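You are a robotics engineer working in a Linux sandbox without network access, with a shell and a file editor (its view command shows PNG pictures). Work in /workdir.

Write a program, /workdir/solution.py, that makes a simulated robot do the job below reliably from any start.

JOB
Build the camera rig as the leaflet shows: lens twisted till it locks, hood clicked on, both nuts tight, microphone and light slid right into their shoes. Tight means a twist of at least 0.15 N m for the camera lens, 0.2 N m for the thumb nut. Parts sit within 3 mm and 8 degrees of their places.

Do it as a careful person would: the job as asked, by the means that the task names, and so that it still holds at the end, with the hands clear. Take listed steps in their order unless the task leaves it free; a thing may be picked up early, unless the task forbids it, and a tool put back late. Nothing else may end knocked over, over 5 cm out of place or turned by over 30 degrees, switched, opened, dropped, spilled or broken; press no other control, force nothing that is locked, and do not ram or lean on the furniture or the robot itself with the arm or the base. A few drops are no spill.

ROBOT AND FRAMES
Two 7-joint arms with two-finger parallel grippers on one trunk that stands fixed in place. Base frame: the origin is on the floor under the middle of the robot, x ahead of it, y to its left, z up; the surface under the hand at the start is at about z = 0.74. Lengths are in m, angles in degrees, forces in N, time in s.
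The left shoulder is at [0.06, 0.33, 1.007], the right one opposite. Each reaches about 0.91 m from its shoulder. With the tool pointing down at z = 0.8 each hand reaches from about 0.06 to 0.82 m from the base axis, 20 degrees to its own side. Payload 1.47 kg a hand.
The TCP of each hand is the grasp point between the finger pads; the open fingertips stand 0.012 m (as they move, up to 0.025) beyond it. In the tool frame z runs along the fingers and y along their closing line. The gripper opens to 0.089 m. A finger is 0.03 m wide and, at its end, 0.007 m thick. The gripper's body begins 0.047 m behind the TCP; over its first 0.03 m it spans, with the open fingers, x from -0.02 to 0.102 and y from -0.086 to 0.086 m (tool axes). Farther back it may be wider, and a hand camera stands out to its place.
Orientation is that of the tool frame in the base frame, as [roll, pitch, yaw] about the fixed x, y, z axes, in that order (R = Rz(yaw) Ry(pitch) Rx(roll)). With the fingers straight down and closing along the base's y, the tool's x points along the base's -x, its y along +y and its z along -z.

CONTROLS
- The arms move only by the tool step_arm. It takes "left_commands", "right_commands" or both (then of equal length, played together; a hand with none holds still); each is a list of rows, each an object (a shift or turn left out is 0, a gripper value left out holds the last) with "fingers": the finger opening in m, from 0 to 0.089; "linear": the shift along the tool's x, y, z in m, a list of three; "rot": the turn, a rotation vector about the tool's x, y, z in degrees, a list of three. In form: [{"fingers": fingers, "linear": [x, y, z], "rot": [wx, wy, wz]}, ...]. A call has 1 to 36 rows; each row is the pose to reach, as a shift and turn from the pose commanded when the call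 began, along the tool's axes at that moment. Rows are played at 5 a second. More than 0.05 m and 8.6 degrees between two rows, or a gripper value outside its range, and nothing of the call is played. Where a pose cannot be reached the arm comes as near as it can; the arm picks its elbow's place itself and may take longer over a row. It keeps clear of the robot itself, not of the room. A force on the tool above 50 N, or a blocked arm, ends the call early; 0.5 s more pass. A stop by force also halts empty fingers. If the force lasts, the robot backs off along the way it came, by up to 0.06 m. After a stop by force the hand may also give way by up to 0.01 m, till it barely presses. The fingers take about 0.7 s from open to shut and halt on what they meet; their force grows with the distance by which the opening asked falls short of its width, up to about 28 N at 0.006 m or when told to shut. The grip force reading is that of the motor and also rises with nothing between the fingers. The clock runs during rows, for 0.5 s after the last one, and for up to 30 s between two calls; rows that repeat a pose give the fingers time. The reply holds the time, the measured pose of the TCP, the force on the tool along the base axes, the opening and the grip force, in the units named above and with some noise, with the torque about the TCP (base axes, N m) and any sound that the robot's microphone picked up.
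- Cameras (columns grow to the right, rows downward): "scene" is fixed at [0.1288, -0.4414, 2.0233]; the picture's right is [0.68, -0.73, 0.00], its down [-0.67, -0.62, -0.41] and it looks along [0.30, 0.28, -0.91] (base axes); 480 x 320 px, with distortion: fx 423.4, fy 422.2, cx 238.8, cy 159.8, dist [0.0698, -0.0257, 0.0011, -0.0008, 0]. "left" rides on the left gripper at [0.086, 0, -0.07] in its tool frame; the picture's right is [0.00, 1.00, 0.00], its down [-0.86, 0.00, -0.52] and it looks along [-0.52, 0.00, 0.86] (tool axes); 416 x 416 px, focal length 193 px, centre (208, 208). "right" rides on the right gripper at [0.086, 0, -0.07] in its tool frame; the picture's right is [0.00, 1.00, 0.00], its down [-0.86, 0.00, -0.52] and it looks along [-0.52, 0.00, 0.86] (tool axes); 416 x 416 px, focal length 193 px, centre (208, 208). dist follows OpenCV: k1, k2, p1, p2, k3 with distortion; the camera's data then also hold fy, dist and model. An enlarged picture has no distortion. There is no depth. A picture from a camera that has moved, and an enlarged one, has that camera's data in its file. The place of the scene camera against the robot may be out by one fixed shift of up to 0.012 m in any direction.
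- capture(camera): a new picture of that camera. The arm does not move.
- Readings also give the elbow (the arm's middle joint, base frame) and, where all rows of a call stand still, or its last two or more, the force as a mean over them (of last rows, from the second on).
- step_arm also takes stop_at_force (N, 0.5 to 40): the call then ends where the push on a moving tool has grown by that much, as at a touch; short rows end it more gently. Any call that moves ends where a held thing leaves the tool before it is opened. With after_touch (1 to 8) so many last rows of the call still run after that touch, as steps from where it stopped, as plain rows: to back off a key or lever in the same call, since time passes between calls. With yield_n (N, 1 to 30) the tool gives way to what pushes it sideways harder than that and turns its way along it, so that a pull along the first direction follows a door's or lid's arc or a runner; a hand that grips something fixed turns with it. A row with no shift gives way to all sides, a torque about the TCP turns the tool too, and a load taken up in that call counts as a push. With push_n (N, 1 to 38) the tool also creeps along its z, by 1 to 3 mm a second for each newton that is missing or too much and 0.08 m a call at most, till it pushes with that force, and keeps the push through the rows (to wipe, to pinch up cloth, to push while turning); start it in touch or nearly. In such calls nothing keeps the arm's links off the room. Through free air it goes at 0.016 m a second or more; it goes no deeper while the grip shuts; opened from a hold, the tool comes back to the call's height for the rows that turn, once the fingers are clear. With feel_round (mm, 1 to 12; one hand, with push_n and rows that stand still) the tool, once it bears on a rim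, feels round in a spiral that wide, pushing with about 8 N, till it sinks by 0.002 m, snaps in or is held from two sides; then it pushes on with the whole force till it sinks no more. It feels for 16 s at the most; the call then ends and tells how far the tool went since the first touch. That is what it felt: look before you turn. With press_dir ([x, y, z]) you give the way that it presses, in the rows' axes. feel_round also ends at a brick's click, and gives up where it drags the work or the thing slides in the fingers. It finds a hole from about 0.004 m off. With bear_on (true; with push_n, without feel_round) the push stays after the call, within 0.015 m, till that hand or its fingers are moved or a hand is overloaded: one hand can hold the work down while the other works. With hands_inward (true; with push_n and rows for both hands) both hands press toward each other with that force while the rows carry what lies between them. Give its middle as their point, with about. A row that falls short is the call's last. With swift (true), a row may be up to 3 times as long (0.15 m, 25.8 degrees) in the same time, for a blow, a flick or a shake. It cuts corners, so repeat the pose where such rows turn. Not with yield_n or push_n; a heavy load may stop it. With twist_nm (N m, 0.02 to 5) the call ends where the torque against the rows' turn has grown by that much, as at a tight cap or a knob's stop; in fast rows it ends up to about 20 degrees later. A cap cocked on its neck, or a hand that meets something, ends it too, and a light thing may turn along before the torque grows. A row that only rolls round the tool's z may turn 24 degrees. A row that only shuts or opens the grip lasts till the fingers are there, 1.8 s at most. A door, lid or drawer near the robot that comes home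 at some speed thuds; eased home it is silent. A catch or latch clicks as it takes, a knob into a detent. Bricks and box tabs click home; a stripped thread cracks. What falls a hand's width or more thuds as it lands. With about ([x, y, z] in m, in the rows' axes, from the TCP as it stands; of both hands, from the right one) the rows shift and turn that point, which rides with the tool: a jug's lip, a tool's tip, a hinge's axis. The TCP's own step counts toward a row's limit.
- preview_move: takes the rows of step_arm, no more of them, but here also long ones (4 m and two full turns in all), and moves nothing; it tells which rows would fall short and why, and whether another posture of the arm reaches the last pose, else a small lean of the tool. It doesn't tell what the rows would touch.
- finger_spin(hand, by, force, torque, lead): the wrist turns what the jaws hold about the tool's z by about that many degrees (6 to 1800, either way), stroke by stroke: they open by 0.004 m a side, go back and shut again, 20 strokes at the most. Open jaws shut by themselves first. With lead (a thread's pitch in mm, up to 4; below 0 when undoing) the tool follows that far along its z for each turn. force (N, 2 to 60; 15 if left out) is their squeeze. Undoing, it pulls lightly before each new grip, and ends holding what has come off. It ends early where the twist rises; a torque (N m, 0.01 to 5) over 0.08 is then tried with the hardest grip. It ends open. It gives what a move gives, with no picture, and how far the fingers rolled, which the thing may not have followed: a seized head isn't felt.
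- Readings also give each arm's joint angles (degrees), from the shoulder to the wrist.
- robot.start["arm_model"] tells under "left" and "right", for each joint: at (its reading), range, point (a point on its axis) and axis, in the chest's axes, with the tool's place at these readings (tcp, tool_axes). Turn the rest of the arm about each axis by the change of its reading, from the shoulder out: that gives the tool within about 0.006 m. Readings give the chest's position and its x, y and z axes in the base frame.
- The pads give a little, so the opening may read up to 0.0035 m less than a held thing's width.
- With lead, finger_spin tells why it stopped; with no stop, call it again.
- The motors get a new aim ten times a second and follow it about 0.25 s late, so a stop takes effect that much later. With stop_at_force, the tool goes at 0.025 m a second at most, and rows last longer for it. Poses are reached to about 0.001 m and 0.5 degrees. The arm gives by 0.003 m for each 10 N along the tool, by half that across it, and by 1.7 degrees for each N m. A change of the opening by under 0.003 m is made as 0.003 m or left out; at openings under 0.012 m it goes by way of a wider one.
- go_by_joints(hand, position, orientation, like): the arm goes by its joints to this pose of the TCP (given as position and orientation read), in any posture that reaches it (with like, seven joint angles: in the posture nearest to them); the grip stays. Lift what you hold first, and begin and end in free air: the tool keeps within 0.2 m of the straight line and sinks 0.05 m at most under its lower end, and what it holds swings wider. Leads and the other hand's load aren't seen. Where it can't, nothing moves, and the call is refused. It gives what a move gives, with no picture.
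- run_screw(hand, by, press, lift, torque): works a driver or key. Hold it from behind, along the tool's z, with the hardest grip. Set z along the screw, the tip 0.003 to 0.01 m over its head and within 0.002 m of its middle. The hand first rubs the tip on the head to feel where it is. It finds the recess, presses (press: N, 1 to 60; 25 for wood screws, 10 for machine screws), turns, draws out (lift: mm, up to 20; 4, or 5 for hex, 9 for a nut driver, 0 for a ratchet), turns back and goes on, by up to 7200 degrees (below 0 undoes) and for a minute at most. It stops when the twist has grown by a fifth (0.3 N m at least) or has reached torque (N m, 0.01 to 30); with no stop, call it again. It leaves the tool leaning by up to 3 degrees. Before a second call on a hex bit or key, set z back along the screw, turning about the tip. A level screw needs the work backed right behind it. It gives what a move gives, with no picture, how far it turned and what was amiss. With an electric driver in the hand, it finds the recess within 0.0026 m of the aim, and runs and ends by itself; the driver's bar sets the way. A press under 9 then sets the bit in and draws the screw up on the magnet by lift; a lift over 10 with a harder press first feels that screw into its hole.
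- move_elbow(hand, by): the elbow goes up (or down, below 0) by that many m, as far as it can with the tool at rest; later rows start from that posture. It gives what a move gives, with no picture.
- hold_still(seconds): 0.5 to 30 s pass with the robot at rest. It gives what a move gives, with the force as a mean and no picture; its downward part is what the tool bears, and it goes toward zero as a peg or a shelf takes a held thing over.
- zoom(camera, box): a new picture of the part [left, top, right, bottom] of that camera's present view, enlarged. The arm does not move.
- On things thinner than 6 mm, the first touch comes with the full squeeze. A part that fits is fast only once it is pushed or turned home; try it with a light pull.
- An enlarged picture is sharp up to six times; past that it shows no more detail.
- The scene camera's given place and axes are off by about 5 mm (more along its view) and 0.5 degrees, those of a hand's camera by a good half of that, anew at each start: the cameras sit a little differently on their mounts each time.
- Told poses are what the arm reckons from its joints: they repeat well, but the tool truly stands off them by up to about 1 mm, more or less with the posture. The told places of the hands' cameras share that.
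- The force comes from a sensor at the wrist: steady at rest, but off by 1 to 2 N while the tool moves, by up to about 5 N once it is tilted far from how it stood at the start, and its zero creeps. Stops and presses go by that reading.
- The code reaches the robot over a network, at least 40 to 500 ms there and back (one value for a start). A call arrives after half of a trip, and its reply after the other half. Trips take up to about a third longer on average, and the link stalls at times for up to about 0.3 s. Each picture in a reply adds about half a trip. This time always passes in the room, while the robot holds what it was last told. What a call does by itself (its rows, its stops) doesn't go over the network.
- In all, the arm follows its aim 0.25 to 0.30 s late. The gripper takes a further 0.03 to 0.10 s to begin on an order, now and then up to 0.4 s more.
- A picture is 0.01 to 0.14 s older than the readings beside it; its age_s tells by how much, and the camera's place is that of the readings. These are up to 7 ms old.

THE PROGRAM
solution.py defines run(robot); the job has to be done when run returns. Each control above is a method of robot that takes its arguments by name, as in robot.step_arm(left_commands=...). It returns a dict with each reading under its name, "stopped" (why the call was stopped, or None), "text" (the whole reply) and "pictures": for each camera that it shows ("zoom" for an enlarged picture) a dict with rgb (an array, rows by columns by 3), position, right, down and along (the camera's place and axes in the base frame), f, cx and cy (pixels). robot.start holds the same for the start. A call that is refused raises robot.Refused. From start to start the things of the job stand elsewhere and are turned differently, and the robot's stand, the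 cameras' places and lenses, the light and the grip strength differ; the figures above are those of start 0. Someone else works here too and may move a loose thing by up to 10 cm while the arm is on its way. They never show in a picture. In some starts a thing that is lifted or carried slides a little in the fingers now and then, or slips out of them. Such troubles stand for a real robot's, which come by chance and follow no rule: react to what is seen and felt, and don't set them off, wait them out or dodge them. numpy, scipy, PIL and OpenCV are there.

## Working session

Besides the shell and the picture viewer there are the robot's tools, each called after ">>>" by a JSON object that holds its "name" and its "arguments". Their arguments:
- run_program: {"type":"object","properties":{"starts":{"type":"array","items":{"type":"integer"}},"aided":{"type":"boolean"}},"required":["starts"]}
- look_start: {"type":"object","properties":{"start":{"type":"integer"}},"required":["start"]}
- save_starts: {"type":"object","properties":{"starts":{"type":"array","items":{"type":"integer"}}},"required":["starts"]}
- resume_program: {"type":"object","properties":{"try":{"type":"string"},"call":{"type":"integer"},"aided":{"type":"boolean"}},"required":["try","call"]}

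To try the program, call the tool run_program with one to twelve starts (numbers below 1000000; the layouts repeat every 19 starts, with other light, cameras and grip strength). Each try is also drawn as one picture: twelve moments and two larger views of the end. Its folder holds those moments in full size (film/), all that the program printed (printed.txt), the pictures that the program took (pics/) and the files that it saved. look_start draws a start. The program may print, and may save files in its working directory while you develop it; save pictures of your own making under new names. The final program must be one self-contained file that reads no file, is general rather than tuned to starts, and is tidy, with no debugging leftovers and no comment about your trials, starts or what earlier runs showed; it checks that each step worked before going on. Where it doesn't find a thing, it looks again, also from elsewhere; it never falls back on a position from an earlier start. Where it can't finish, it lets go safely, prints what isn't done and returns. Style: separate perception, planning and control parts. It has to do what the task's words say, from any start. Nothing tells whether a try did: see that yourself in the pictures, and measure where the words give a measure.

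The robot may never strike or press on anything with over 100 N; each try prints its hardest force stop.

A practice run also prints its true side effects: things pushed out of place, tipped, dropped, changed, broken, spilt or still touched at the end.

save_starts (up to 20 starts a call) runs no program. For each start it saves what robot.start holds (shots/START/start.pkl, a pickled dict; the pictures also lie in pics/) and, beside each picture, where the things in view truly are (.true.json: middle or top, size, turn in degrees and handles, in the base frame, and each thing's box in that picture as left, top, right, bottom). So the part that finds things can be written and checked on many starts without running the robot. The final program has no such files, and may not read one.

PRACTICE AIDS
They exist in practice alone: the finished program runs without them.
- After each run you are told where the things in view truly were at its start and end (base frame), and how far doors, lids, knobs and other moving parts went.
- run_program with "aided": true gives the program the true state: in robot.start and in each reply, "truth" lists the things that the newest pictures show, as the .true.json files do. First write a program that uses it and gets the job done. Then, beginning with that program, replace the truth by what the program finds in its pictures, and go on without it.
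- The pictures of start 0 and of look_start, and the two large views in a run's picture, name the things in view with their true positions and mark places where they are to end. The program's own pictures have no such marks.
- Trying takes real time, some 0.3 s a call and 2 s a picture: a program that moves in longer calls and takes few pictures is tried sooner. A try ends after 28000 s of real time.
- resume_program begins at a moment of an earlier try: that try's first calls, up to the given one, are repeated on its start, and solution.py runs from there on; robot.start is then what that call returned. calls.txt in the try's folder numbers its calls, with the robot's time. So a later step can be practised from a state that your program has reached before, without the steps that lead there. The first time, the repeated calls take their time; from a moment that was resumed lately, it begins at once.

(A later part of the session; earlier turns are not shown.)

```bash
cd /workdir; cat src/15_things.py
```

```text
ALONG_X = pose(np.column_stack([EY, EZ, EX]))
ALONG_Y = pose(np.column_stack([EX, EZ, -EY]))
SIDES = (-1, 1)


def base_shape():
    s = Shape().paint("slate").box((-130, 130), (-52.5, 52.5), (1, 13), 2.6).paint("red")
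    section = [(0, 13), (4, 13), (4, 21.75), (1.4, 21.75), (0, 18.55)]
    for y, half_x, half_y, arm in ((-17.5, 56.5, 22.5, 12), (32.5, 34.5, 11.5, 8)):
        for i, j in itertools.product(SIDES, SIDES):
            s.prism([(i * (half_x + u), z) for u, z in section], -y - j * (half_y - arm), -y - j * (half_y + 4), ALONG_Y)
            s.prism([(y + j * (half_y + u), z) for u, z in section], i * (half_x - arm), i * (half_x + 4), ALONG_X)
    for i in SIDES:
        at = shift(i * 0.108, -0.0175)
        s.paint("metal").turned([(3.8, 13), (3.8, 105.2), (3, 106.8)], at=at).circle(3.8, 13, at).circle(3, 106.8, at)
    return s


def camera_shape():
    s = Shape().paint("metal").box((-56, 56), (-33, 33), (0, 44), 4)
    s.paint("dark").box((-56, 56), (-22.5, 10.5), (4, 44.1), seen=False)
    for y in (-22.5, 10.5):
        s.line((-52, y, 44.1), (52, y, 44.1))
    s.box((-9, 9), (-6, 6), (44, 44.4))
    for x, radius, height in ((-42, 4.6, 35), (-25, 7.5, 34.5), (36, 8.5, 34.5)):
        s.cylinder(radius, 33, height, at=shift(x * MM, 0, 0.022) @ turn(EX, -90))
    return s.paint("metal").cylinder(27, 44, 50, 20.3)


def lens_shape():
    s = Shape().paint("metal").cylinder(20, 0, 4.8)
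    s.paint("dark").cylinder(27, 4.8, 40.8).turned([(27.4, 17.3), (27.4, 32.3)]).cylinder(24.4, 40.8, 46.5)
    s.paint("red").cylinder(27.1, 35.6, 37.6)
    return s.circle(23.2, 47.3).paint("glass").cylinder(17.9, 47.2, 47.4)


def hood_shape():
    return Shape().cylinder(28.95, 0, 21.8, 24.85)


def battery_shape():
    s = Shape().paint("blue").box((-33.9, 33.9), (-10.9, 10.9), (0, 50), 2.7).paint("print")
    return s.box((-25, 25), (-11, 11), (29.5, 37.5), seen=False)


def grip_shape():
    s = Shape().paint("wood").turned([(14.1, 0), (16.1, 18.5), (16.85, 37), (16.1, 55.5), (14.1, 73.8)])
    return s.circle(14.1, 0).circle(14.1, 73.8).circle(4.25, 0).circle(4.25, 73.8)


def bar_shape():
    s = Shape().paint("slate").box((-125, 125), (-25, 25), (0, 8.9), 0.65).paint("metal")
    for i in SIDES:
        s.circle(4.45, 0, shift(i * 0.108)).circle(4.45, 8.9, shift(i * 0.108))
        at = shift(i * 0.048)
        s.box((-14.6, 14.6), (20.4, 24.3), (8.9, 15.7), at=at)
        for k in SIDES:
            s.prism([(k * 14.6, -1), (k * 14.6, 20.4), (k * 6.8, 20.4), (k * 6.8, 3.2), (k * 8.8, -1)], 12.6, 15.7, at)
            s.box((k * 10.6, k * 14.6), (-1, 20.4), (8.9, 12.6), seen=False, at=at)
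            s.line((k * 14.6, -1, 8.9), (k * 14.6, 20.4, 8.9), at=at)
    return s


def nut_shape():
    return Shape().paint("red").cylinder(13.45, 0, 13.8).circle(4.15, 0).circle(4.15, 13.8)


def foot_shape(y):
    outline = [(-10, y - 10), (10, y - 10), (10, y + 8.5), (8.5, y + 10), (-8.5, y + 10), (-10, y + 8.5)]
    return Shape().prism(outline, 0, 3).box((-6, 6), (y - 7.3, y + 7.3), (3, 13.4))


def microphone_shape():
    at = shift(z=0.0233) @ turn(EX, -90)
    s = foot_shape(3.3).cylinder(9.9, 7.35, 39.1, at=at).paint("red").cylinder(10, 12.1, 15.4, at=at)
    foam = [(6.55, -38.9), (9.75, -38), (12.1, -35.7), (12.95, -32.5), (12.95, 5.3), (12.5, 6.7), (11.6, 7.35)]
    return s.paint("foam").turned(foam, at=at)


def light_shape():
    s = foot_shape(-0.3).box((-34.9, 34.9), (-4.3, 11.6), (13.2, 59.8), 1.7)
    s.paint("panel").box((-30.3, 30.3), (-4.5, -4.3), (17, 58)).paint("dark")
    s.box((-34.9, 34.9), (-11.9, -4.3), (13.2, 17))
    for i in SIDES:
        s.box((i * 31.8, i * 34.9), (-11.9, -4.3), (17, 51.6)).box((i * 28.2, i * 31.8), (-11.9, -8.9), (17, 49.6))
    return s


def filter_shape():
    plate = [(-28, 0), (28, 0), (30.9, 2.9), (30.9, 43.6), (-30.9, 43.6), (-30.9, 2.9)]
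    return Shape().paint("amber").prism(plate, -1.6, 1.6, ALONG_Y).box((-11.6, 11.6), (-1.6, 1.6), (43.6, 59.4))


def filter_in_block_shape():
    return filter_shape().paint("wood").box((-42, 42), (-18, 18), (-4, 14), seen=False)


def finger_tip(gap):
    """How far the fingertips stand beyond the TCP at an opening."""
    return np.sqrt(0.055 ** 2 - (gap / 2 - 0.008935) ** 2) - 0.030039


def gripper_boxes(gap):
    """The +y half of the gripper as boxes in the tool frame: x, y and z spans and a margin, in mm."""
    g, t = gap / 2 / MM, finger_tip(gap) / MM
    return [((-16, 16), (g, g + 6.5), (t - 42, t - 3), 1), ((-13, 13), (g, g + 6.5), (t - 3, t), 1),
            ((-8, 8), (g + 6, g + 13), (t - 45, t - 9), 1.5), ((-14, 14), (g, g + 20), (t - 60, t - 42), 3),
            ((-8, 8), (g, g + 32), (t - 72, t - 52), 4), ((-8, 8), (min(g, 14), g + 44), (t - 104, t - 64), 5),
            ((-24, 24), (0, 51), (-80, -47), 5), ((-38, 38), (0, 51), (-150, -80), 6),
            ((-57, -33), (0, 16), (-122, -84), 6), ((70, 106), (0, 14), (-105, -66), 6),
            ((30, 90), (0, 14), (-135, -95), 6), ((-42, 42), (0, 42), (-290, -150), 8)]


@functools.cache
def gripper_shape(gap):
    s = Shape()
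    for (xs, ys, zs, _), side in itertools.product(gripper_boxes(gap)[:7], SIDES):
        s.box(xs, side * np.array(ys), zs, seen=False)
    return s


class Pinch:
    """A pair of opposite faces to take a thing by; in mm.

    The fingertips pass the middle by one of the depths. The cost marks pinches that hold less well. The
    tool may come from the angles round the pinch's axis, and lean about the thing's x.
    """

    def __init__(self, middle, axis, width, depths, cost=0.0, angles=range(-165, 181, 15), leans=(0,)):
        self.middle, self.axis, self.width = np.array(middle) * MM, axis, width * MM
        self.depths, self.cost, self.angles, self.leans = np.array(depths) * MM, cost, angles, leans


class Kind:
    """A kind of part: its shape, its pinches, its symmetry about z, and the ways it can rest.

    The first rest is the one it is laid out in: raised by its holder, if it has one, which may hide some of it.
    The leanings are all attitudes, some degrees apart, for when it lies on other things. Let go on the
    table with a lean of up to righting, it comes to stand by itself.
    """

    def __init__(self, shape, pinches, fold=1, tipped=(), holder=0.0, with_holder=None, righting=0):
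        self.shape, self.pinches, self.fold = shape, pinches, fold
        self.holder, self.with_holder, self.righting = holder, with_holder, righting
        self.round = fold > 2
        self.cloud = shape.cloud
        corners = np.vstack(shape.solids)
        self.middle = (corners.min(0) + corners.max(0)) / 2
        self.radius = np.linalg.norm(corners - self.middle, axis=1).max()
        self.twins = [turn(EZ, 360 * k / fold) for k in range(fold)]
        self.rests = [shift(z=holder)] + [self.lying(turn(axis, degrees)) for axis, degrees in tipped]
        farthest = max([abs(degrees) for _, degrees in tipped], default=0)
        self.leanings = [self.lying(turn(EX, tilt) @ turn(EZ, spin)) for tilt in range(0, farthest + 18, 18)
                         for spin in np.arange(0, 1 if self.round else 360 / fold, 18 / max(np.sin(np.radians(tilt)), 0.05))]
        self.two_ended = self.round and farthest == 90

    def alike(self, where):
        """The poses that are all the same as one; what is alike at both ends may be taken either way once it is tipped."""
        ends = (0, 180) if self.two_ended and where[2, 2] < 0.7 else (0,)
        return [where @ turn_about(self.middle, EX, end) @ twin for end in ends for twin in self.twins]

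    def lying(self, attitude):
        rest = attitude @ shift(*-self.middle)
        return raised(rest, -apply(rest, self.cloud)[:, 2].min())

    def shape_at(self, resting):
        in_holder = resting[2, 2] > 0.97 and (resting[2, 3] + 0.004) % TABLE_Z < 0.012
        return self.with_holder if self.with_holder and in_holder else self.shape


def make_kinds():
    return {
        "base": Kind(base_shape(), [Pinch((0, 30.5, 17), EX, 77, (3.4,))]),
        "battery": Kind(battery_shape(), [Pinch((0, 0, 34), EY, 22, (8,)), Pinch((0, 0, 34), EX, 68, (8,), 0.5),
                                          Pinch((0, 0, 25), EX, 68, (2, 7), 1), Pinch((0, 0, 25), EZ, 50, (7,), 1)],
                        2, [(EX, 90), (EY, 90)]),
        "camera": Kind(camera_shape(), [Pinch((5.5, 0, 26), EY, 66, (12,)), Pinch((-45, 19, 22), EZ, 44, (11,)),
                                        Pinch((45, 19, 22), EZ, 44, (11,)), Pinch((-45, -19, 22), EZ, 44, (11,), 1),
                                        Pinch((45, -19, 22), EZ, 44, (11,), 1)],
                       1, [(EX, 90), (EX, -90), (EX, 180), (EY, 90), (EY, -90)]),
        "lens": Kind(lens_shape(), [Pinch((0, 0, 27), EY, 54, (12, 7))], 12, [(EX, 90), (EX, 180)]),
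        "hood": Kind(hood_shape(), [Pinch((0, 0, 14), EY, 58, (9, 6, 2.5))], 12, [(EX, 90)]),
        "grip": Kind(grip_shape(), [Pinch((0, 0, 42), EY, 32, (11, 8))], 12, [(EX, 90)]),
        "bar": Kind(bar_shape(), [Pinch((0, 0, 4.5), EY, 50, (2.5,), 2)]
                    + [Pinch((x, 0, 4.5), EY, 50, (7.5, 5), abs(x) / 40, range(-30, 31, 15), (0, -8, 8, -15, 15))
                       for x in (0, -24, 24, -48, 48)],
                    1, [(EX, 0), (EX, 180)], 0.014),
        "nut": Kind(nut_shape(), [Pinch((0, 0, 8), EY, 27, (4.5,))], 12, [(EX, 90)], righting=30),
        "microphone": Kind(microphone_shape(), [Pinch((0, -6, 23.3), EX, 26, (9, 4)), Pinch((0, 31, 23.3), EZ, 20, (7,), 2)],
                           1, [(EY, 95), (EY, -95)]),
        "light": Kind(light_shape(), [Pinch((0, 0, 30), EX, 70, (13, 4, -6)), Pinch((0, 3.6, 46), EY, 16, (8,), 1)],
                      1, [(EX, 90), (EX, -90), (EY, 90), (EY, -90), (EX, 180)]),
        "filter": Kind(filter_shape(), [Pinch((0, 0, 53), EY, 3.2, (6.5,)), Pinch((0, 0, 53), EX, 23.2, (6.5,), 1.5),
                                        Pinch((0, 0, 20), EX, 61.8, (1.9,), 2, (-90, 90))],
                       2, [(EX, 90)], 0.004, filter_in_block_shape()),
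    }


class Thing:
    """One part and what is known of it.

    Its seat is its place on its host, the part that takes it; entry leads from there to where it first enters
    the host. Its carrier is the hand that holds it, the host it has entered, or None if it lies loose; local
    is its pose on that carrier. It is done once its joint has been finished and checked.
    """

    def __init__(self, name, kind, host=None, seat=None, entry=None):
        self.name, self.kind, self.host, self.seat, self.entry = name, kind, host, seat, entry
        self.carrier, self.local, self.width = None, np.eye(4), None
        self.found, self.done, self.last_seen = False, False, None

    @property
    def pose(self):
        return self.local if self.carrier is None else self.carrier.pose @ self.local

    @property
    def fitted(self):
        return isinstance(self.carrier, Thing)

    @property
    def shape(self):
        return self.kind.shape if self.carrier else self.kind.shape_at(self.local)

    @property
    def known(self):
        return self.carrier.known if self.fitted else self.found

    def lose(self):
        self.last_seen = self.middle()
        self.local, self.carrier, self.found, self.done = self.pose, None, False, False

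    def take(self, hand, where):
        self.put(where, hand)
        self.width = hand.gap

    def put(self, where, carrier=None):
        self.carrier, self.found = carrier, True
        self.local = where if carrier is None else inverse(carrier.pose) @ where

    def propped(self):
        """Whether it lies on something other than the table or its own holder."""
        middle, up = self.middle()[2] - TABLE_Z, self.pose[2, :3]
        return not any(abs(apply(rest, self.kind.middle)[2] - middle) < 4 * MM and
                       any(angle_between((rest @ twin)[2, :3], up) < 16 for twin in self.kind.twins) for rest in self.kind.rests)

    def ground(self):
        """Keeps a loose thing from being reckoned lower than the table."""
        self.put(raised(self.pose, max(TABLE_Z - self.cloud()[:, 2].min(), 0) * (not self.kind.holder)))

    def depth(self):
        return self.carrier.depth() + 1 if self.fitted else 0

    def middle(self):
        return apply(self.pose, self.kind.middle)

    def cloud(self):
        return apply(self.pose, self.shape.cloud)

    def surroundings(self):
        return self.middle() + 1.15 * (self.cloud() - self.middle()) + 0.012 * unit(self.cloud() - self.middle())

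    def goal(self):
        return self.host.pose @ self.seat

    def misfit(self):
        """How far it is from its seat: along its way in, across that, and in degrees."""
        offset, outward = inverse(self.goal()) @ self.pose, unit(self.entry)
        gap = apply(offset, self.kind.middle) - self.kind.middle
        angle = angle_between(offset[:3, 2], EZ) if self.kind.round else min(
            difference(offset, twin)[1] for twin in self.kind.twins)
        return gap @ outward, np.linalg.norm(np.cross(gap, outward)), angle

    def has_entered(self):
        return np.all(np.less(self.misfit(), (np.linalg.norm(self.entry), 3 * MM, 8)))

    def is_home(self):
        return np.all(np.less(self.misfit(), (2 * MM, 2.5 * MM, 6)))


class Hand:
    """One arm's last readings. aim is the pose it was last told, mount the told place of its camera in the
    tool frame, flaw how the camera truly sits against that, and tint how it shows the gripper's grey."""

    def __init__(self, name):
        self.name, self.side = name, 1 if name == "left" else -1
        self.pose = self.aim = self.joints = self.gap = self.force = self.torque = self.mount = self.other = None
        self.flaw, self.tint = np.eye(4), None

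    def moment(self, point, axis):
        """The torque on the hand about an axis through a point."""
        return (self.torque + np.cross(self.pose[:3, 3] - point, self.force)) @ axis


class World:
    """All that is known: hands, parts, points on other things (clutter) and points of bare table.

    On the base, x runs along it and -y is the lens side.
    """

    def __init__(self):
        self.hands = left, right = Hand("left"), Hand("right")
        left.other, right.other = right, left
        self.clutter, self.bare = np.zeros((0, 3)), np.zeros((0, 2))
        kinds, self.things = make_kinds(), {}
        for name, host, seat, entry in [
                ("base", None, None, 0),
                ("battery", "base", shift(0, 0.0325, 0.013), 7 * EZ),
                ("camera", "base", shift(0, 0.0045, 0.046) @ turn(EX, 90), 7 * EY),
                ("lens", "camera", shift(z=0.0452), 4 * EZ),
                ("hood", "lens", shift(z=0.041), 5 * EZ),
                ("left grip", "base", shift(-0.108, -0.0175, 0.013), 90 * EZ),
                ("right grip", "base", shift(0.108, -0.0175, 0.013), 90 * EZ),
                ("bar", "base", shift(0, -0.0175, 0.087), 18 * EZ),
                ("left nut", "base", shift(-0.108, -0.0175, 0.096), 9 * EZ),
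                ("right nut", "base", shift(0.108, -0.0175, 0.096), 9 * EZ),
                ("microphone", "bar", shift(-0.048, 0.0071, 0.009), -17 * EY),
                ("light", "bar", shift(0.048, 0.0107, 0.009), -17 * EY),
                ("filter", "light", shift(0, -0.0065, 0.017), 30 * EZ)]:
            self.things[name] = Thing(name, kinds[name.split()[-1]], self.things.get(host), seat, entry * MM)
        self.base = self.things["base"]

    def known(self):
        return [thing for thing in self.things.values() if thing.known]

    def lost(self):
        return [thing for thing in self.things.values() if not thing.known and not thing.fitted]

    def loose(self):
        return [thing for thing in self.known() if thing.carrier is None]

    def movable(self):
        """The parts that a knock could shift: loose ones, and fitted ones that nothing holds fast."""
        held_by = {"lens": "lens", "hood": "hood", "camera": "bar", "grip": "bar", "bar": "left nut", "nut": "bar"}
        fast = [t for t in self.known() for name, holder in held_by.items() if t.name.endswith(name) and self.things[holder].done]
        return [t for t in self.known() if t.host and (t.carrier is None or t.done and t not in fast)]

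    def riders(self, host):
        """All that is fitted to a thing, or to that again."""
        direct = [thing for thing in self.things.values() if thing.carrier is host]
        return direct + [rider for thing in direct for rider in self.riders(thing)]

    def load(self, hand):
        return next((thing for thing in self.things.values() if thing.carrier is hand), None)

    def pair_up(self):
        """Of two loose parts alike, the one farther left is to go left."""
        for kind in ("grip", "nut"):
            left, right = self.things["left " + kind], self.things["right " + kind]
            if left in self.loose() and right in self.loose() and left.middle()[1] < right.middle()[1]:
                left.local, right.local = right.local, left.local
```

```bash
cd /workdir; cat src/70_handle.py; cat src/60_arms.py
```

```text
# ======================================================================================
# Control: looking for things, taking them and carrying them
# ======================================================================================

class Handler:
    """Moves the hands about and brings things from where they lie to where they are wanted."""

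    def __init__(self, robot):
        self.world = World()
        self.arms = Arms(robot, self.world.hands)
        self.eyes = Eyes(robot, self.world)
        self.planner = Planner(self.world, robot.start)
        self.last_reach = None

    # ---- moving about

    def rise(self, hand):
        """Lifts a hand from where it is into free air, as far as its posture lets it."""
        if hand.pose[2, 3] < GATE_Z - 0.01:
            clear = raised(hand.aim, np.clip(0.86 - hand.aim[2, 3], 0.01, 0.09))
            self.arms.follow(hand, [clear, self.planner.gate(hand, clear)], stride=0.02)
            self.check_load(hand)

    def back_off(self, hand, distance=0.06):
        self.arms.glide(hand, [hand.aim @ shift(z=-distance)], stride=0.012)

    def withdraw(self, hand):
        """Opens an unladen hand a little and draws it back from whatever it is at."""
        self.arms.set_fingers(hand, min(hand.gap + 0.01, WIDEST))
        self.back_off(hand)

    def travel(self, reach):
        """Takes a hand to the gate of a reach, by way of its home or a middle posture where need be."""
        hand = reach.hand
        self.rise(hand)
        if np.abs(hand.joints - reach.joints).max() < 8 and difference(hand.aim, reach.poses[0])[0] < MM:
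            return
        for route in self.planner.routes(reach):
            try:
                for tool, joints in route:
                    self.arms.swing(hand, tool, joints)
            except Refusal:
                continue
            return self.check_load(hand)
        raise Trouble(f"there is no free way for the {hand.name} arm")

    def park(self, hand):
        self.travel(self.planner.homes[hand])

    def make_room(self, hand):
        """Sends the other hand home; where this one is in its way, it goes home first."""
        try:
            self.park(hand.other)
        except Trouble:
            self.park(hand)
            self.park(hand.other)

    def enter(self, reach, count, alone=True):
        """Takes a hand to the gate of a reach and on through so many of its poses."""
        hand, self.last_reach = reach.hand, reach
        if alone:
            self.make_room(hand)
        self.travel(reach)
        self.arms.glide(hand, reach.poses[:count + 1], stride=0.02, fingers=None if self.world.load(hand) else reach.gap)

    def carry(self, reach, inward):
        """Takes a laden hand to the first of some poses: low over the things if it can, else by the reach's gate."""
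        hand, self.last_reach = reach.hand, reach
        self.make_room(hand)
        ways = self.planner.low_ways(hand, inward[0])
        way = next((way for way in ways if self.arms.can_follow(hand, way + inward[1:])), None)
        if not way:
            self.travel(reach)
        self.arms.glide(hand, way or inward[:1], stride=0.02)
        self.check_load(hand)

    def check_load(self, hand):
        thing = self.world.load(hand)
        if thing and hand.gap < 0.5 * thing.width:
            thing.lose()
            raise Trouble(f"the {thing.name} slipped out of the fingers")

    # ---- looking for things

    def scan(self, near=None):
        """Views of the table from above by the free hands: all of it, or enlarged ones of the part near a point."""
        views = []
        area = None if near is None else (*near[:2], TABLE_Z + 0.03) + 0.15 * np.vstack([np.eye(3)[:2], -np.eye(3)[:2]])
        for hand in self.world.hands:
            for reach in self.planner.stations(hand, near) if not self.world.load(hand) else ():
                self.make_room(hand)
                self.travel(reach)
                if hand.gap < WIDEST - 0.005:
                    self.arms.set_fingers(hand, WIDEST)
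                views.append(self.eyes.look(hand, area))
        return views

    def calibrate(self):
        base, views = self.world.base, []
        for hand in self.world.hands[::-1]:
            self.make_room(hand)
            for reach in self.planner.calibration_tour(hand):
                self.travel(reach)
                views.append(self.eyes.look(hand, base.cloud()))
        return self.eyes.calibrate(views)

    def survey(self):
        """Finds all the parts and the room round them, and measures the hands' cameras on the base."""
        world = self.world
        for _ in range(3):
            views = self.scan()
            self.eyes.search(Chart(views), [world.base], 0.15, 1)
            if world.base.known and self.calibrate():
                break
            world.base.lose()
        else:
            raise Trouble("the base was not found")
        chart = Chart(views)
        self.eyes.search(chart, world.lost(), 0.2, 1)
        for thing in world.lost():
            with contextlib.suppress(Trouble):
                self.find(thing)
        world.clutter, world.bare = chart.room(world.known())

    def find(self, thing):
        """Looks for a lost thing near its last place, then all over the table."""
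        for near, least in ((thing.last_seen, 0.33), (None, 0.3), (thing.last_seen, 0.2)):
            if not thing.known:
                views = self.scan(near)
                self.eyes.review(views)
                self.eyes.search(Chart(views, self.world.known()), self.world.lost(), least)
        if not thing.known:
            raise Trouble(f"the {thing.name} was not found")

    # ---- taking and passing

    def grip(self, thing, hand, grasp):
        """Shuts the fingers on a thing and checks that it is between them."""
        self.arms.set_fingers(hand, 0)
        if abs(hand.gap - grasp.width) > min(0.005, 0.6 * grasp.width):
            self.arms.set_fingers(hand, grasp.opening(0.016))
            self.back_off(hand)
            raise Trouble(f"the fingers did not close on the {thing.name} as expected")

    def close_in(self, hand, tool):
        """The last stretch to a grasp; it ends at a touch."""
        self.arms.touch(hand, tool, 6, 0.005)
        if difference(hand.pose, tool)[0] > 0.004:
            self.back_off(hand, 0.05)
            raise Trouble("a finger touched something on its way in")

    def pick(self, thing, reach):
        hand, planned = reach.hand, thing.pose
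        self.enter(reach, 1)
        for back in (0.04, 0):
            if not self.eyes.locate([self.eyes.look(hand, thing.surroundings())], thing):
                thing.lose()
                raise Trouble(f"the {thing.name} is not where it was")
            tool = thing.pose @ inverse(planned) @ reach.poses[-1]
            if not self.planner.still_fits(reach, tool):
                raise Trouble(f"the {thing.name} lies otherwise than planned")
            if back:
                self.arms.glide(hand, [tool @ shift(z=-0.085), tool @ shift(z=-back)], stride=0.01)
        self.close_in(hand, tool)
        self.grip(thing, hand, reach.grasp)
        thing.take(hand, tool @ inverse(reach.grasp.tool))
        self.arms.glide(hand, [raised(hand.aim, 0.03)], stride=0.008)
        self.check_load(hand)

    def inspect_held(self, thing, needed=True):
        """Measures how a thing lies in its hand."""
        hand = thing.carrier
        if not self.eyes.locate_held([self.eyes.look(hand, thing.surroundings())], thing) and needed:
            raise Trouble(f"the {thing.name} does not show in the fingers")

    def hand_over(self, thing, give, take):
        giver, taker = give.hand, take.hand
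        self.carry(give, give.poses[-1:])
        self.inspect_held(thing)
        self.enter(take, 1, alone=False)
        views = [self.eyes.look(hand, thing.surroundings()) for hand in (taker, giver)]
        seen = self.eyes.locate_held(views, thing)
        tool = thing.pose @ take.grasp.tool
        if not seen or clearance(tool, take.gap, gripper_cloud(giver.pose, giver.gap), False) < -0.002:
            raise Trouble(f"the {thing.name} does not lie right for the other hand")
        self.arms.glide(taker, [tool @ shift(z=-0.1), tool @ shift(z=-0.045)], stride=0.012)
        self.close_in(taker, tool)
        self.grip(thing, taker, take.grasp)
        self.arms.set_fingers(giver, give.gap)
        thing.take(taker, tool @ inverse(take.grasp.tool))
        self.back_off(giver, 0.12)

    def bring(self, thing, site, plan=None):
        """Gets a thing into a hand that can take it to a site; gives that hand's reach."""
        for _ in range(4):
            if not thing.carrier and not plan:
                thing.ground()
            plan = plan or self.planner.transfer(thing, site)
            if not plan:
                self.clear_way(thing, site)
                continue
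            (pick, meeting, place), plan = plan, None
            if pick:
                self.pick(thing, pick)
            if meeting:
                self.hand_over(thing, *meeting)
            self.inspect_held(thing, site.exact)
            if np.all(np.less(difference(inverse(thing.local), place.grasp.tool), (0.008, 12))):
                return place
        raise Trouble(f"there is no way to bring the {thing.name} to its place")

    # ---- setting down

    def let_go(self, thing, hand, host=None):
        self.arms.set_fingers(hand, min(thing.width + self.planner.RELEASE_ROOM, WIDEST))
        thing.put(thing.goal() if host else thing.pose, host)
        self.back_off(hand)

    def set_down(self, thing, site, plan=None):
        """Stands a thing on the table, lowering it till the table bears it."""
        place = self.bring(thing, site, plan)
        hand = place.hand
        tools = site.tools(Grasp(inverse(thing.local), thing.width), place.twin)
        self.carry(place, tools)
        weight = max(-hand.force[2], 0)
        for _ in range(3):
            self.arms.touch(hand, raised(tools[-1], -0.006), weight + 3)
            self.check_load(hand)
            if hand.pose[2, 3] < tools[-1][2, 3] + 0.004:
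                break
        self.let_go(thing, hand)
        thing.put(site.seat @ place.twin)
        if not self.eyes.locate([self.eyes.look(hand, thing.surroundings())], thing):
            thing.lose()
            raise Trouble(f"the {thing.name} did not stay where it was set down")

    def put_down(self, thing):
        """Lowers a held thing onto free table in the attitude that it has, and lets go."""
        hand = thing.carrier
        self.rise(hand)
        for spot in self.planner.spots(thing)[:1]:
            self.arms.glide(hand, [moved(hand.aim, (*spot - thing.middle()[:2], 0))])
        self.arms.touch(hand, raised(hand.aim, TABLE_Z - 0.005 - thing.cloud()[:, 2].min()), 6, 0.005)
        self.let_go(thing, hand)
        thing.lose()

    def clear_way(self, thing, site):
        """Sets aside what keeps a thing from a site, or else the thing itself, so as to take it another way."""
        blockers = self.planner.blockers(thing, site)
        if not blockers or thing.carrier:
            self.set_aside(thing, None if blockers else site)
        for blocker in blockers:
            self.set_aside(blocker)

    def set_aside(self, thing, onward=None):
        """Moves a thing to a free spot, from which it can go on to a site if one is given."""
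        found = self.planner.stopover(thing, onward)
        if not found:
            raise Trouble(f"there is no place to set the {thing.name} down")
        self.set_down(thing, *found)


# ======================================================================================
# Control: the arms
# ======================================================================================

class Arms:
    """The robot's calls, in poses of the base frame; every reply updates the hands."""

    def __init__(self, robot, hands):
        self.robot, self.hands = robot, hands
        self.read(robot.start)
        for hand in hands:
            hand.aim = hand.pose

    def read(self, reading):
        self.reading = reading
        for hand in self.hands:
            rotation = Rotation.from_euler("xyz", reading[hand.name + "_orientation"], degrees=True)
            hand.pose = pose(rotation.as_matrix(), reading[hand.name + "_position"])
            hand.joints = np.array(reading[hand.name + "_joint angles"], float)
            hand.gap = float(np.clip(reading[hand.name + "_finger_gap"], 0, 0.089))
            hand.force = np.array(reading.get(hand.name + "_mean force", reading[hand.name + "_force"]))
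            hand.torque = np.array(reading[hand.name + "_ft_torque"])

    def heard(self, *sounds):
        lines = [line for line in self.reading["text"].split("\n") if line.startswith("heard")]
        return any(sound in line for sound in sounds for line in lines)

    def call(self, control, **arguments):
        try:
            self.read(getattr(self.robot, control)(**arguments))
        except self.robot.Refused as refusal:
            raise Refusal(f"{control} was refused: {refusal}") from refusal
        stopped = self.reading["stopped"]
        for words, meaning in (("passed its limit", "a hand ran into something"), ("left the tool", "it slipped")):
            if words in (stopped or ""):
                for hand in self.hands:
                    hand.aim = hand.pose
                raise Trouble(meaning)
        return stopped

    @staticmethod
    def rows(hand, poses):
        return [{"linear": step[:3, 3].tolist(), "rot": rotation_vector(step).tolist()}
                for step in (inverse(hand.aim) @ p for p in poses)]

    def can_follow(self, hand, poses):
        """Whether the arm, from its present posture, reaches all along a way."""
        with contextlib.suppress(self.robot.Refused):
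            reply = self.robot.preview_move(**{hand.name + "_commands": self.rows(hand, poses)})
            return "every row is in reach" in reply["text"]
        return False

    def play(self, hand, poses, fingers=None, **options):
        """Plays one row for each pose; gives why the call stopped, or None."""
        start, rows = hand.aim, self.rows(hand, poses)
        if fingers is not None:
            rows[0]["fingers"] = float(fingers)
        stopped = self.call("step_arm", **{hand.name + "_commands": rows}, **options)
        if stopped and "row's line" in stopped:
            line = [blend(a, b, s) for a, b in zip([start] + poses, poses) for s in np.linspace(0, 1, 9)]
            hand.aim = min(line, key=lambda p: np.dot(difference(p, hand.pose), (1, MM)))
        elif stopped or "push_n" in options or "out of reach" in self.reading["text"]:
            hand.aim = hand.pose
        else:
            hand.aim = poses[-1]
        return stopped

    def follow(self, hand, poses, stride=0.025, sweep=6.0, fingers=None, **options):
        """Goes along straight lines through the poses, by so many metres and degrees a row at most."""
        rows = []
        for a, b in zip([hand.aim] + poses, poses):
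            n = int(max(np.array(difference(a, b)) / (stride, sweep))) + 1
            rows += [blend(a, b, (k + 1) / n) for k in range(n)]
        rows.append(rows[-1])
        for k in range(0, len(rows), 34):
            stopped = self.play(hand, rows[k:k + 34], fingers, **options)
            if stopped:
                return stopped
        return None

    def glide(self, hand, poses, **options):
        """A move through free air, which has to arrive."""
        stopped = self.follow(hand, poses, **options)
        if not stopped and np.any(np.greater(difference(hand.pose, poses[-1]), (2 * MM, 1))):
            hand.aim = hand.pose
            stopped = self.follow(hand, poses[-1:], **options)
        distance, angle = difference(hand.pose, poses[-1])
        if stopped or distance > 4 * MM or angle > 3:
            hand.aim = hand.pose
            raise Trouble(f"the {hand.name} hand did not get to its pose ({stopped or 'it fell short'})")

    def settle(self, hand, target):
        """Goes to a pose close by as exactly as the arm can."""
        aim = target
        for _ in range(3):
            self.play(hand, [aim] * 2)
            distance, angle = difference(hand.pose, target)
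            if distance < 0.5 * MM and angle < 0.3:
                return
            aim = aim @ blend(np.eye(4), inverse(hand.pose) @ target, 0.7)

    def touch(self, hand, target, force, stride=0.004, **options):
        """Goes toward a pose till the push has grown by the force; tells whether it touched."""
        return bool(self.follow(hand, [target], stride, stop_at_force=force, **options))

    def swing(self, hand, target, joints):
        """Goes to a pose by the joints, into the posture given."""
        angles = Rotation.from_matrix(target[:3, :3]).as_euler("xyz", degrees=True)
        stopped = self.call("go_by_joints", hand=hand.name, position=target[:3, 3].tolist(),
                            orientation=angles.tolist(), like=joints.tolist())
        arrived = not stopped and difference(hand.pose, target)[0] < 4 * MM
        hand.aim = target if arrived else hand.pose
        if not arrived:
            raise Trouble(f"the {hand.name} arm did not get to its pose ({stopped or 'it fell short'})")

    def set_fingers(self, hand, gap):
        self.play(hand, [hand.aim], gap)

    def press(self, hand, direction, force, **options):
        """Presses along a direction of the base frame, standing still."""
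        way = hand.aim[:3, :3].T @ direction
        return self.play(hand, [hand.aim] * 5, push_n=force, press_dir=way.tolist(), **options)

    def nudge(self, hand, step):
        """Shifts the aim by a short step and reads the force at rest."""
        aim = moved(hand.aim, step)
        self.play(hand, [blend(hand.aim, aim, 0.5)] + [aim] * 4)

    def relax(self, hand, free, limit=2.5):
        """Gives way till the force is as it was in free air, so that the hand won't spring when it lets go."""
        for _ in range(6):
            load = hand.force - free
            if np.linalg.norm(load) < limit:
                break
            self.nudge(hand, 0.45 * MM * load)
        if difference(hand.aim, hand.pose)[0] > 3 * MM:
            hand.aim = hand.pose

    def spin(self, hand, degrees, torque, lead):
        """Turns what the jaws hold about the tool's z, stroke by stroke; tells whether it came tight."""
        stopped = self.call("finger_spin", hand=hand.name, by=degrees, torque=torque, lead=lead)
        hand.aim = hand.pose
        if "nothing" in (stopped or ""):
            raise Trouble("the fingers lost what they were turning")
        return "rose to the torque" in (stopped or "")
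```

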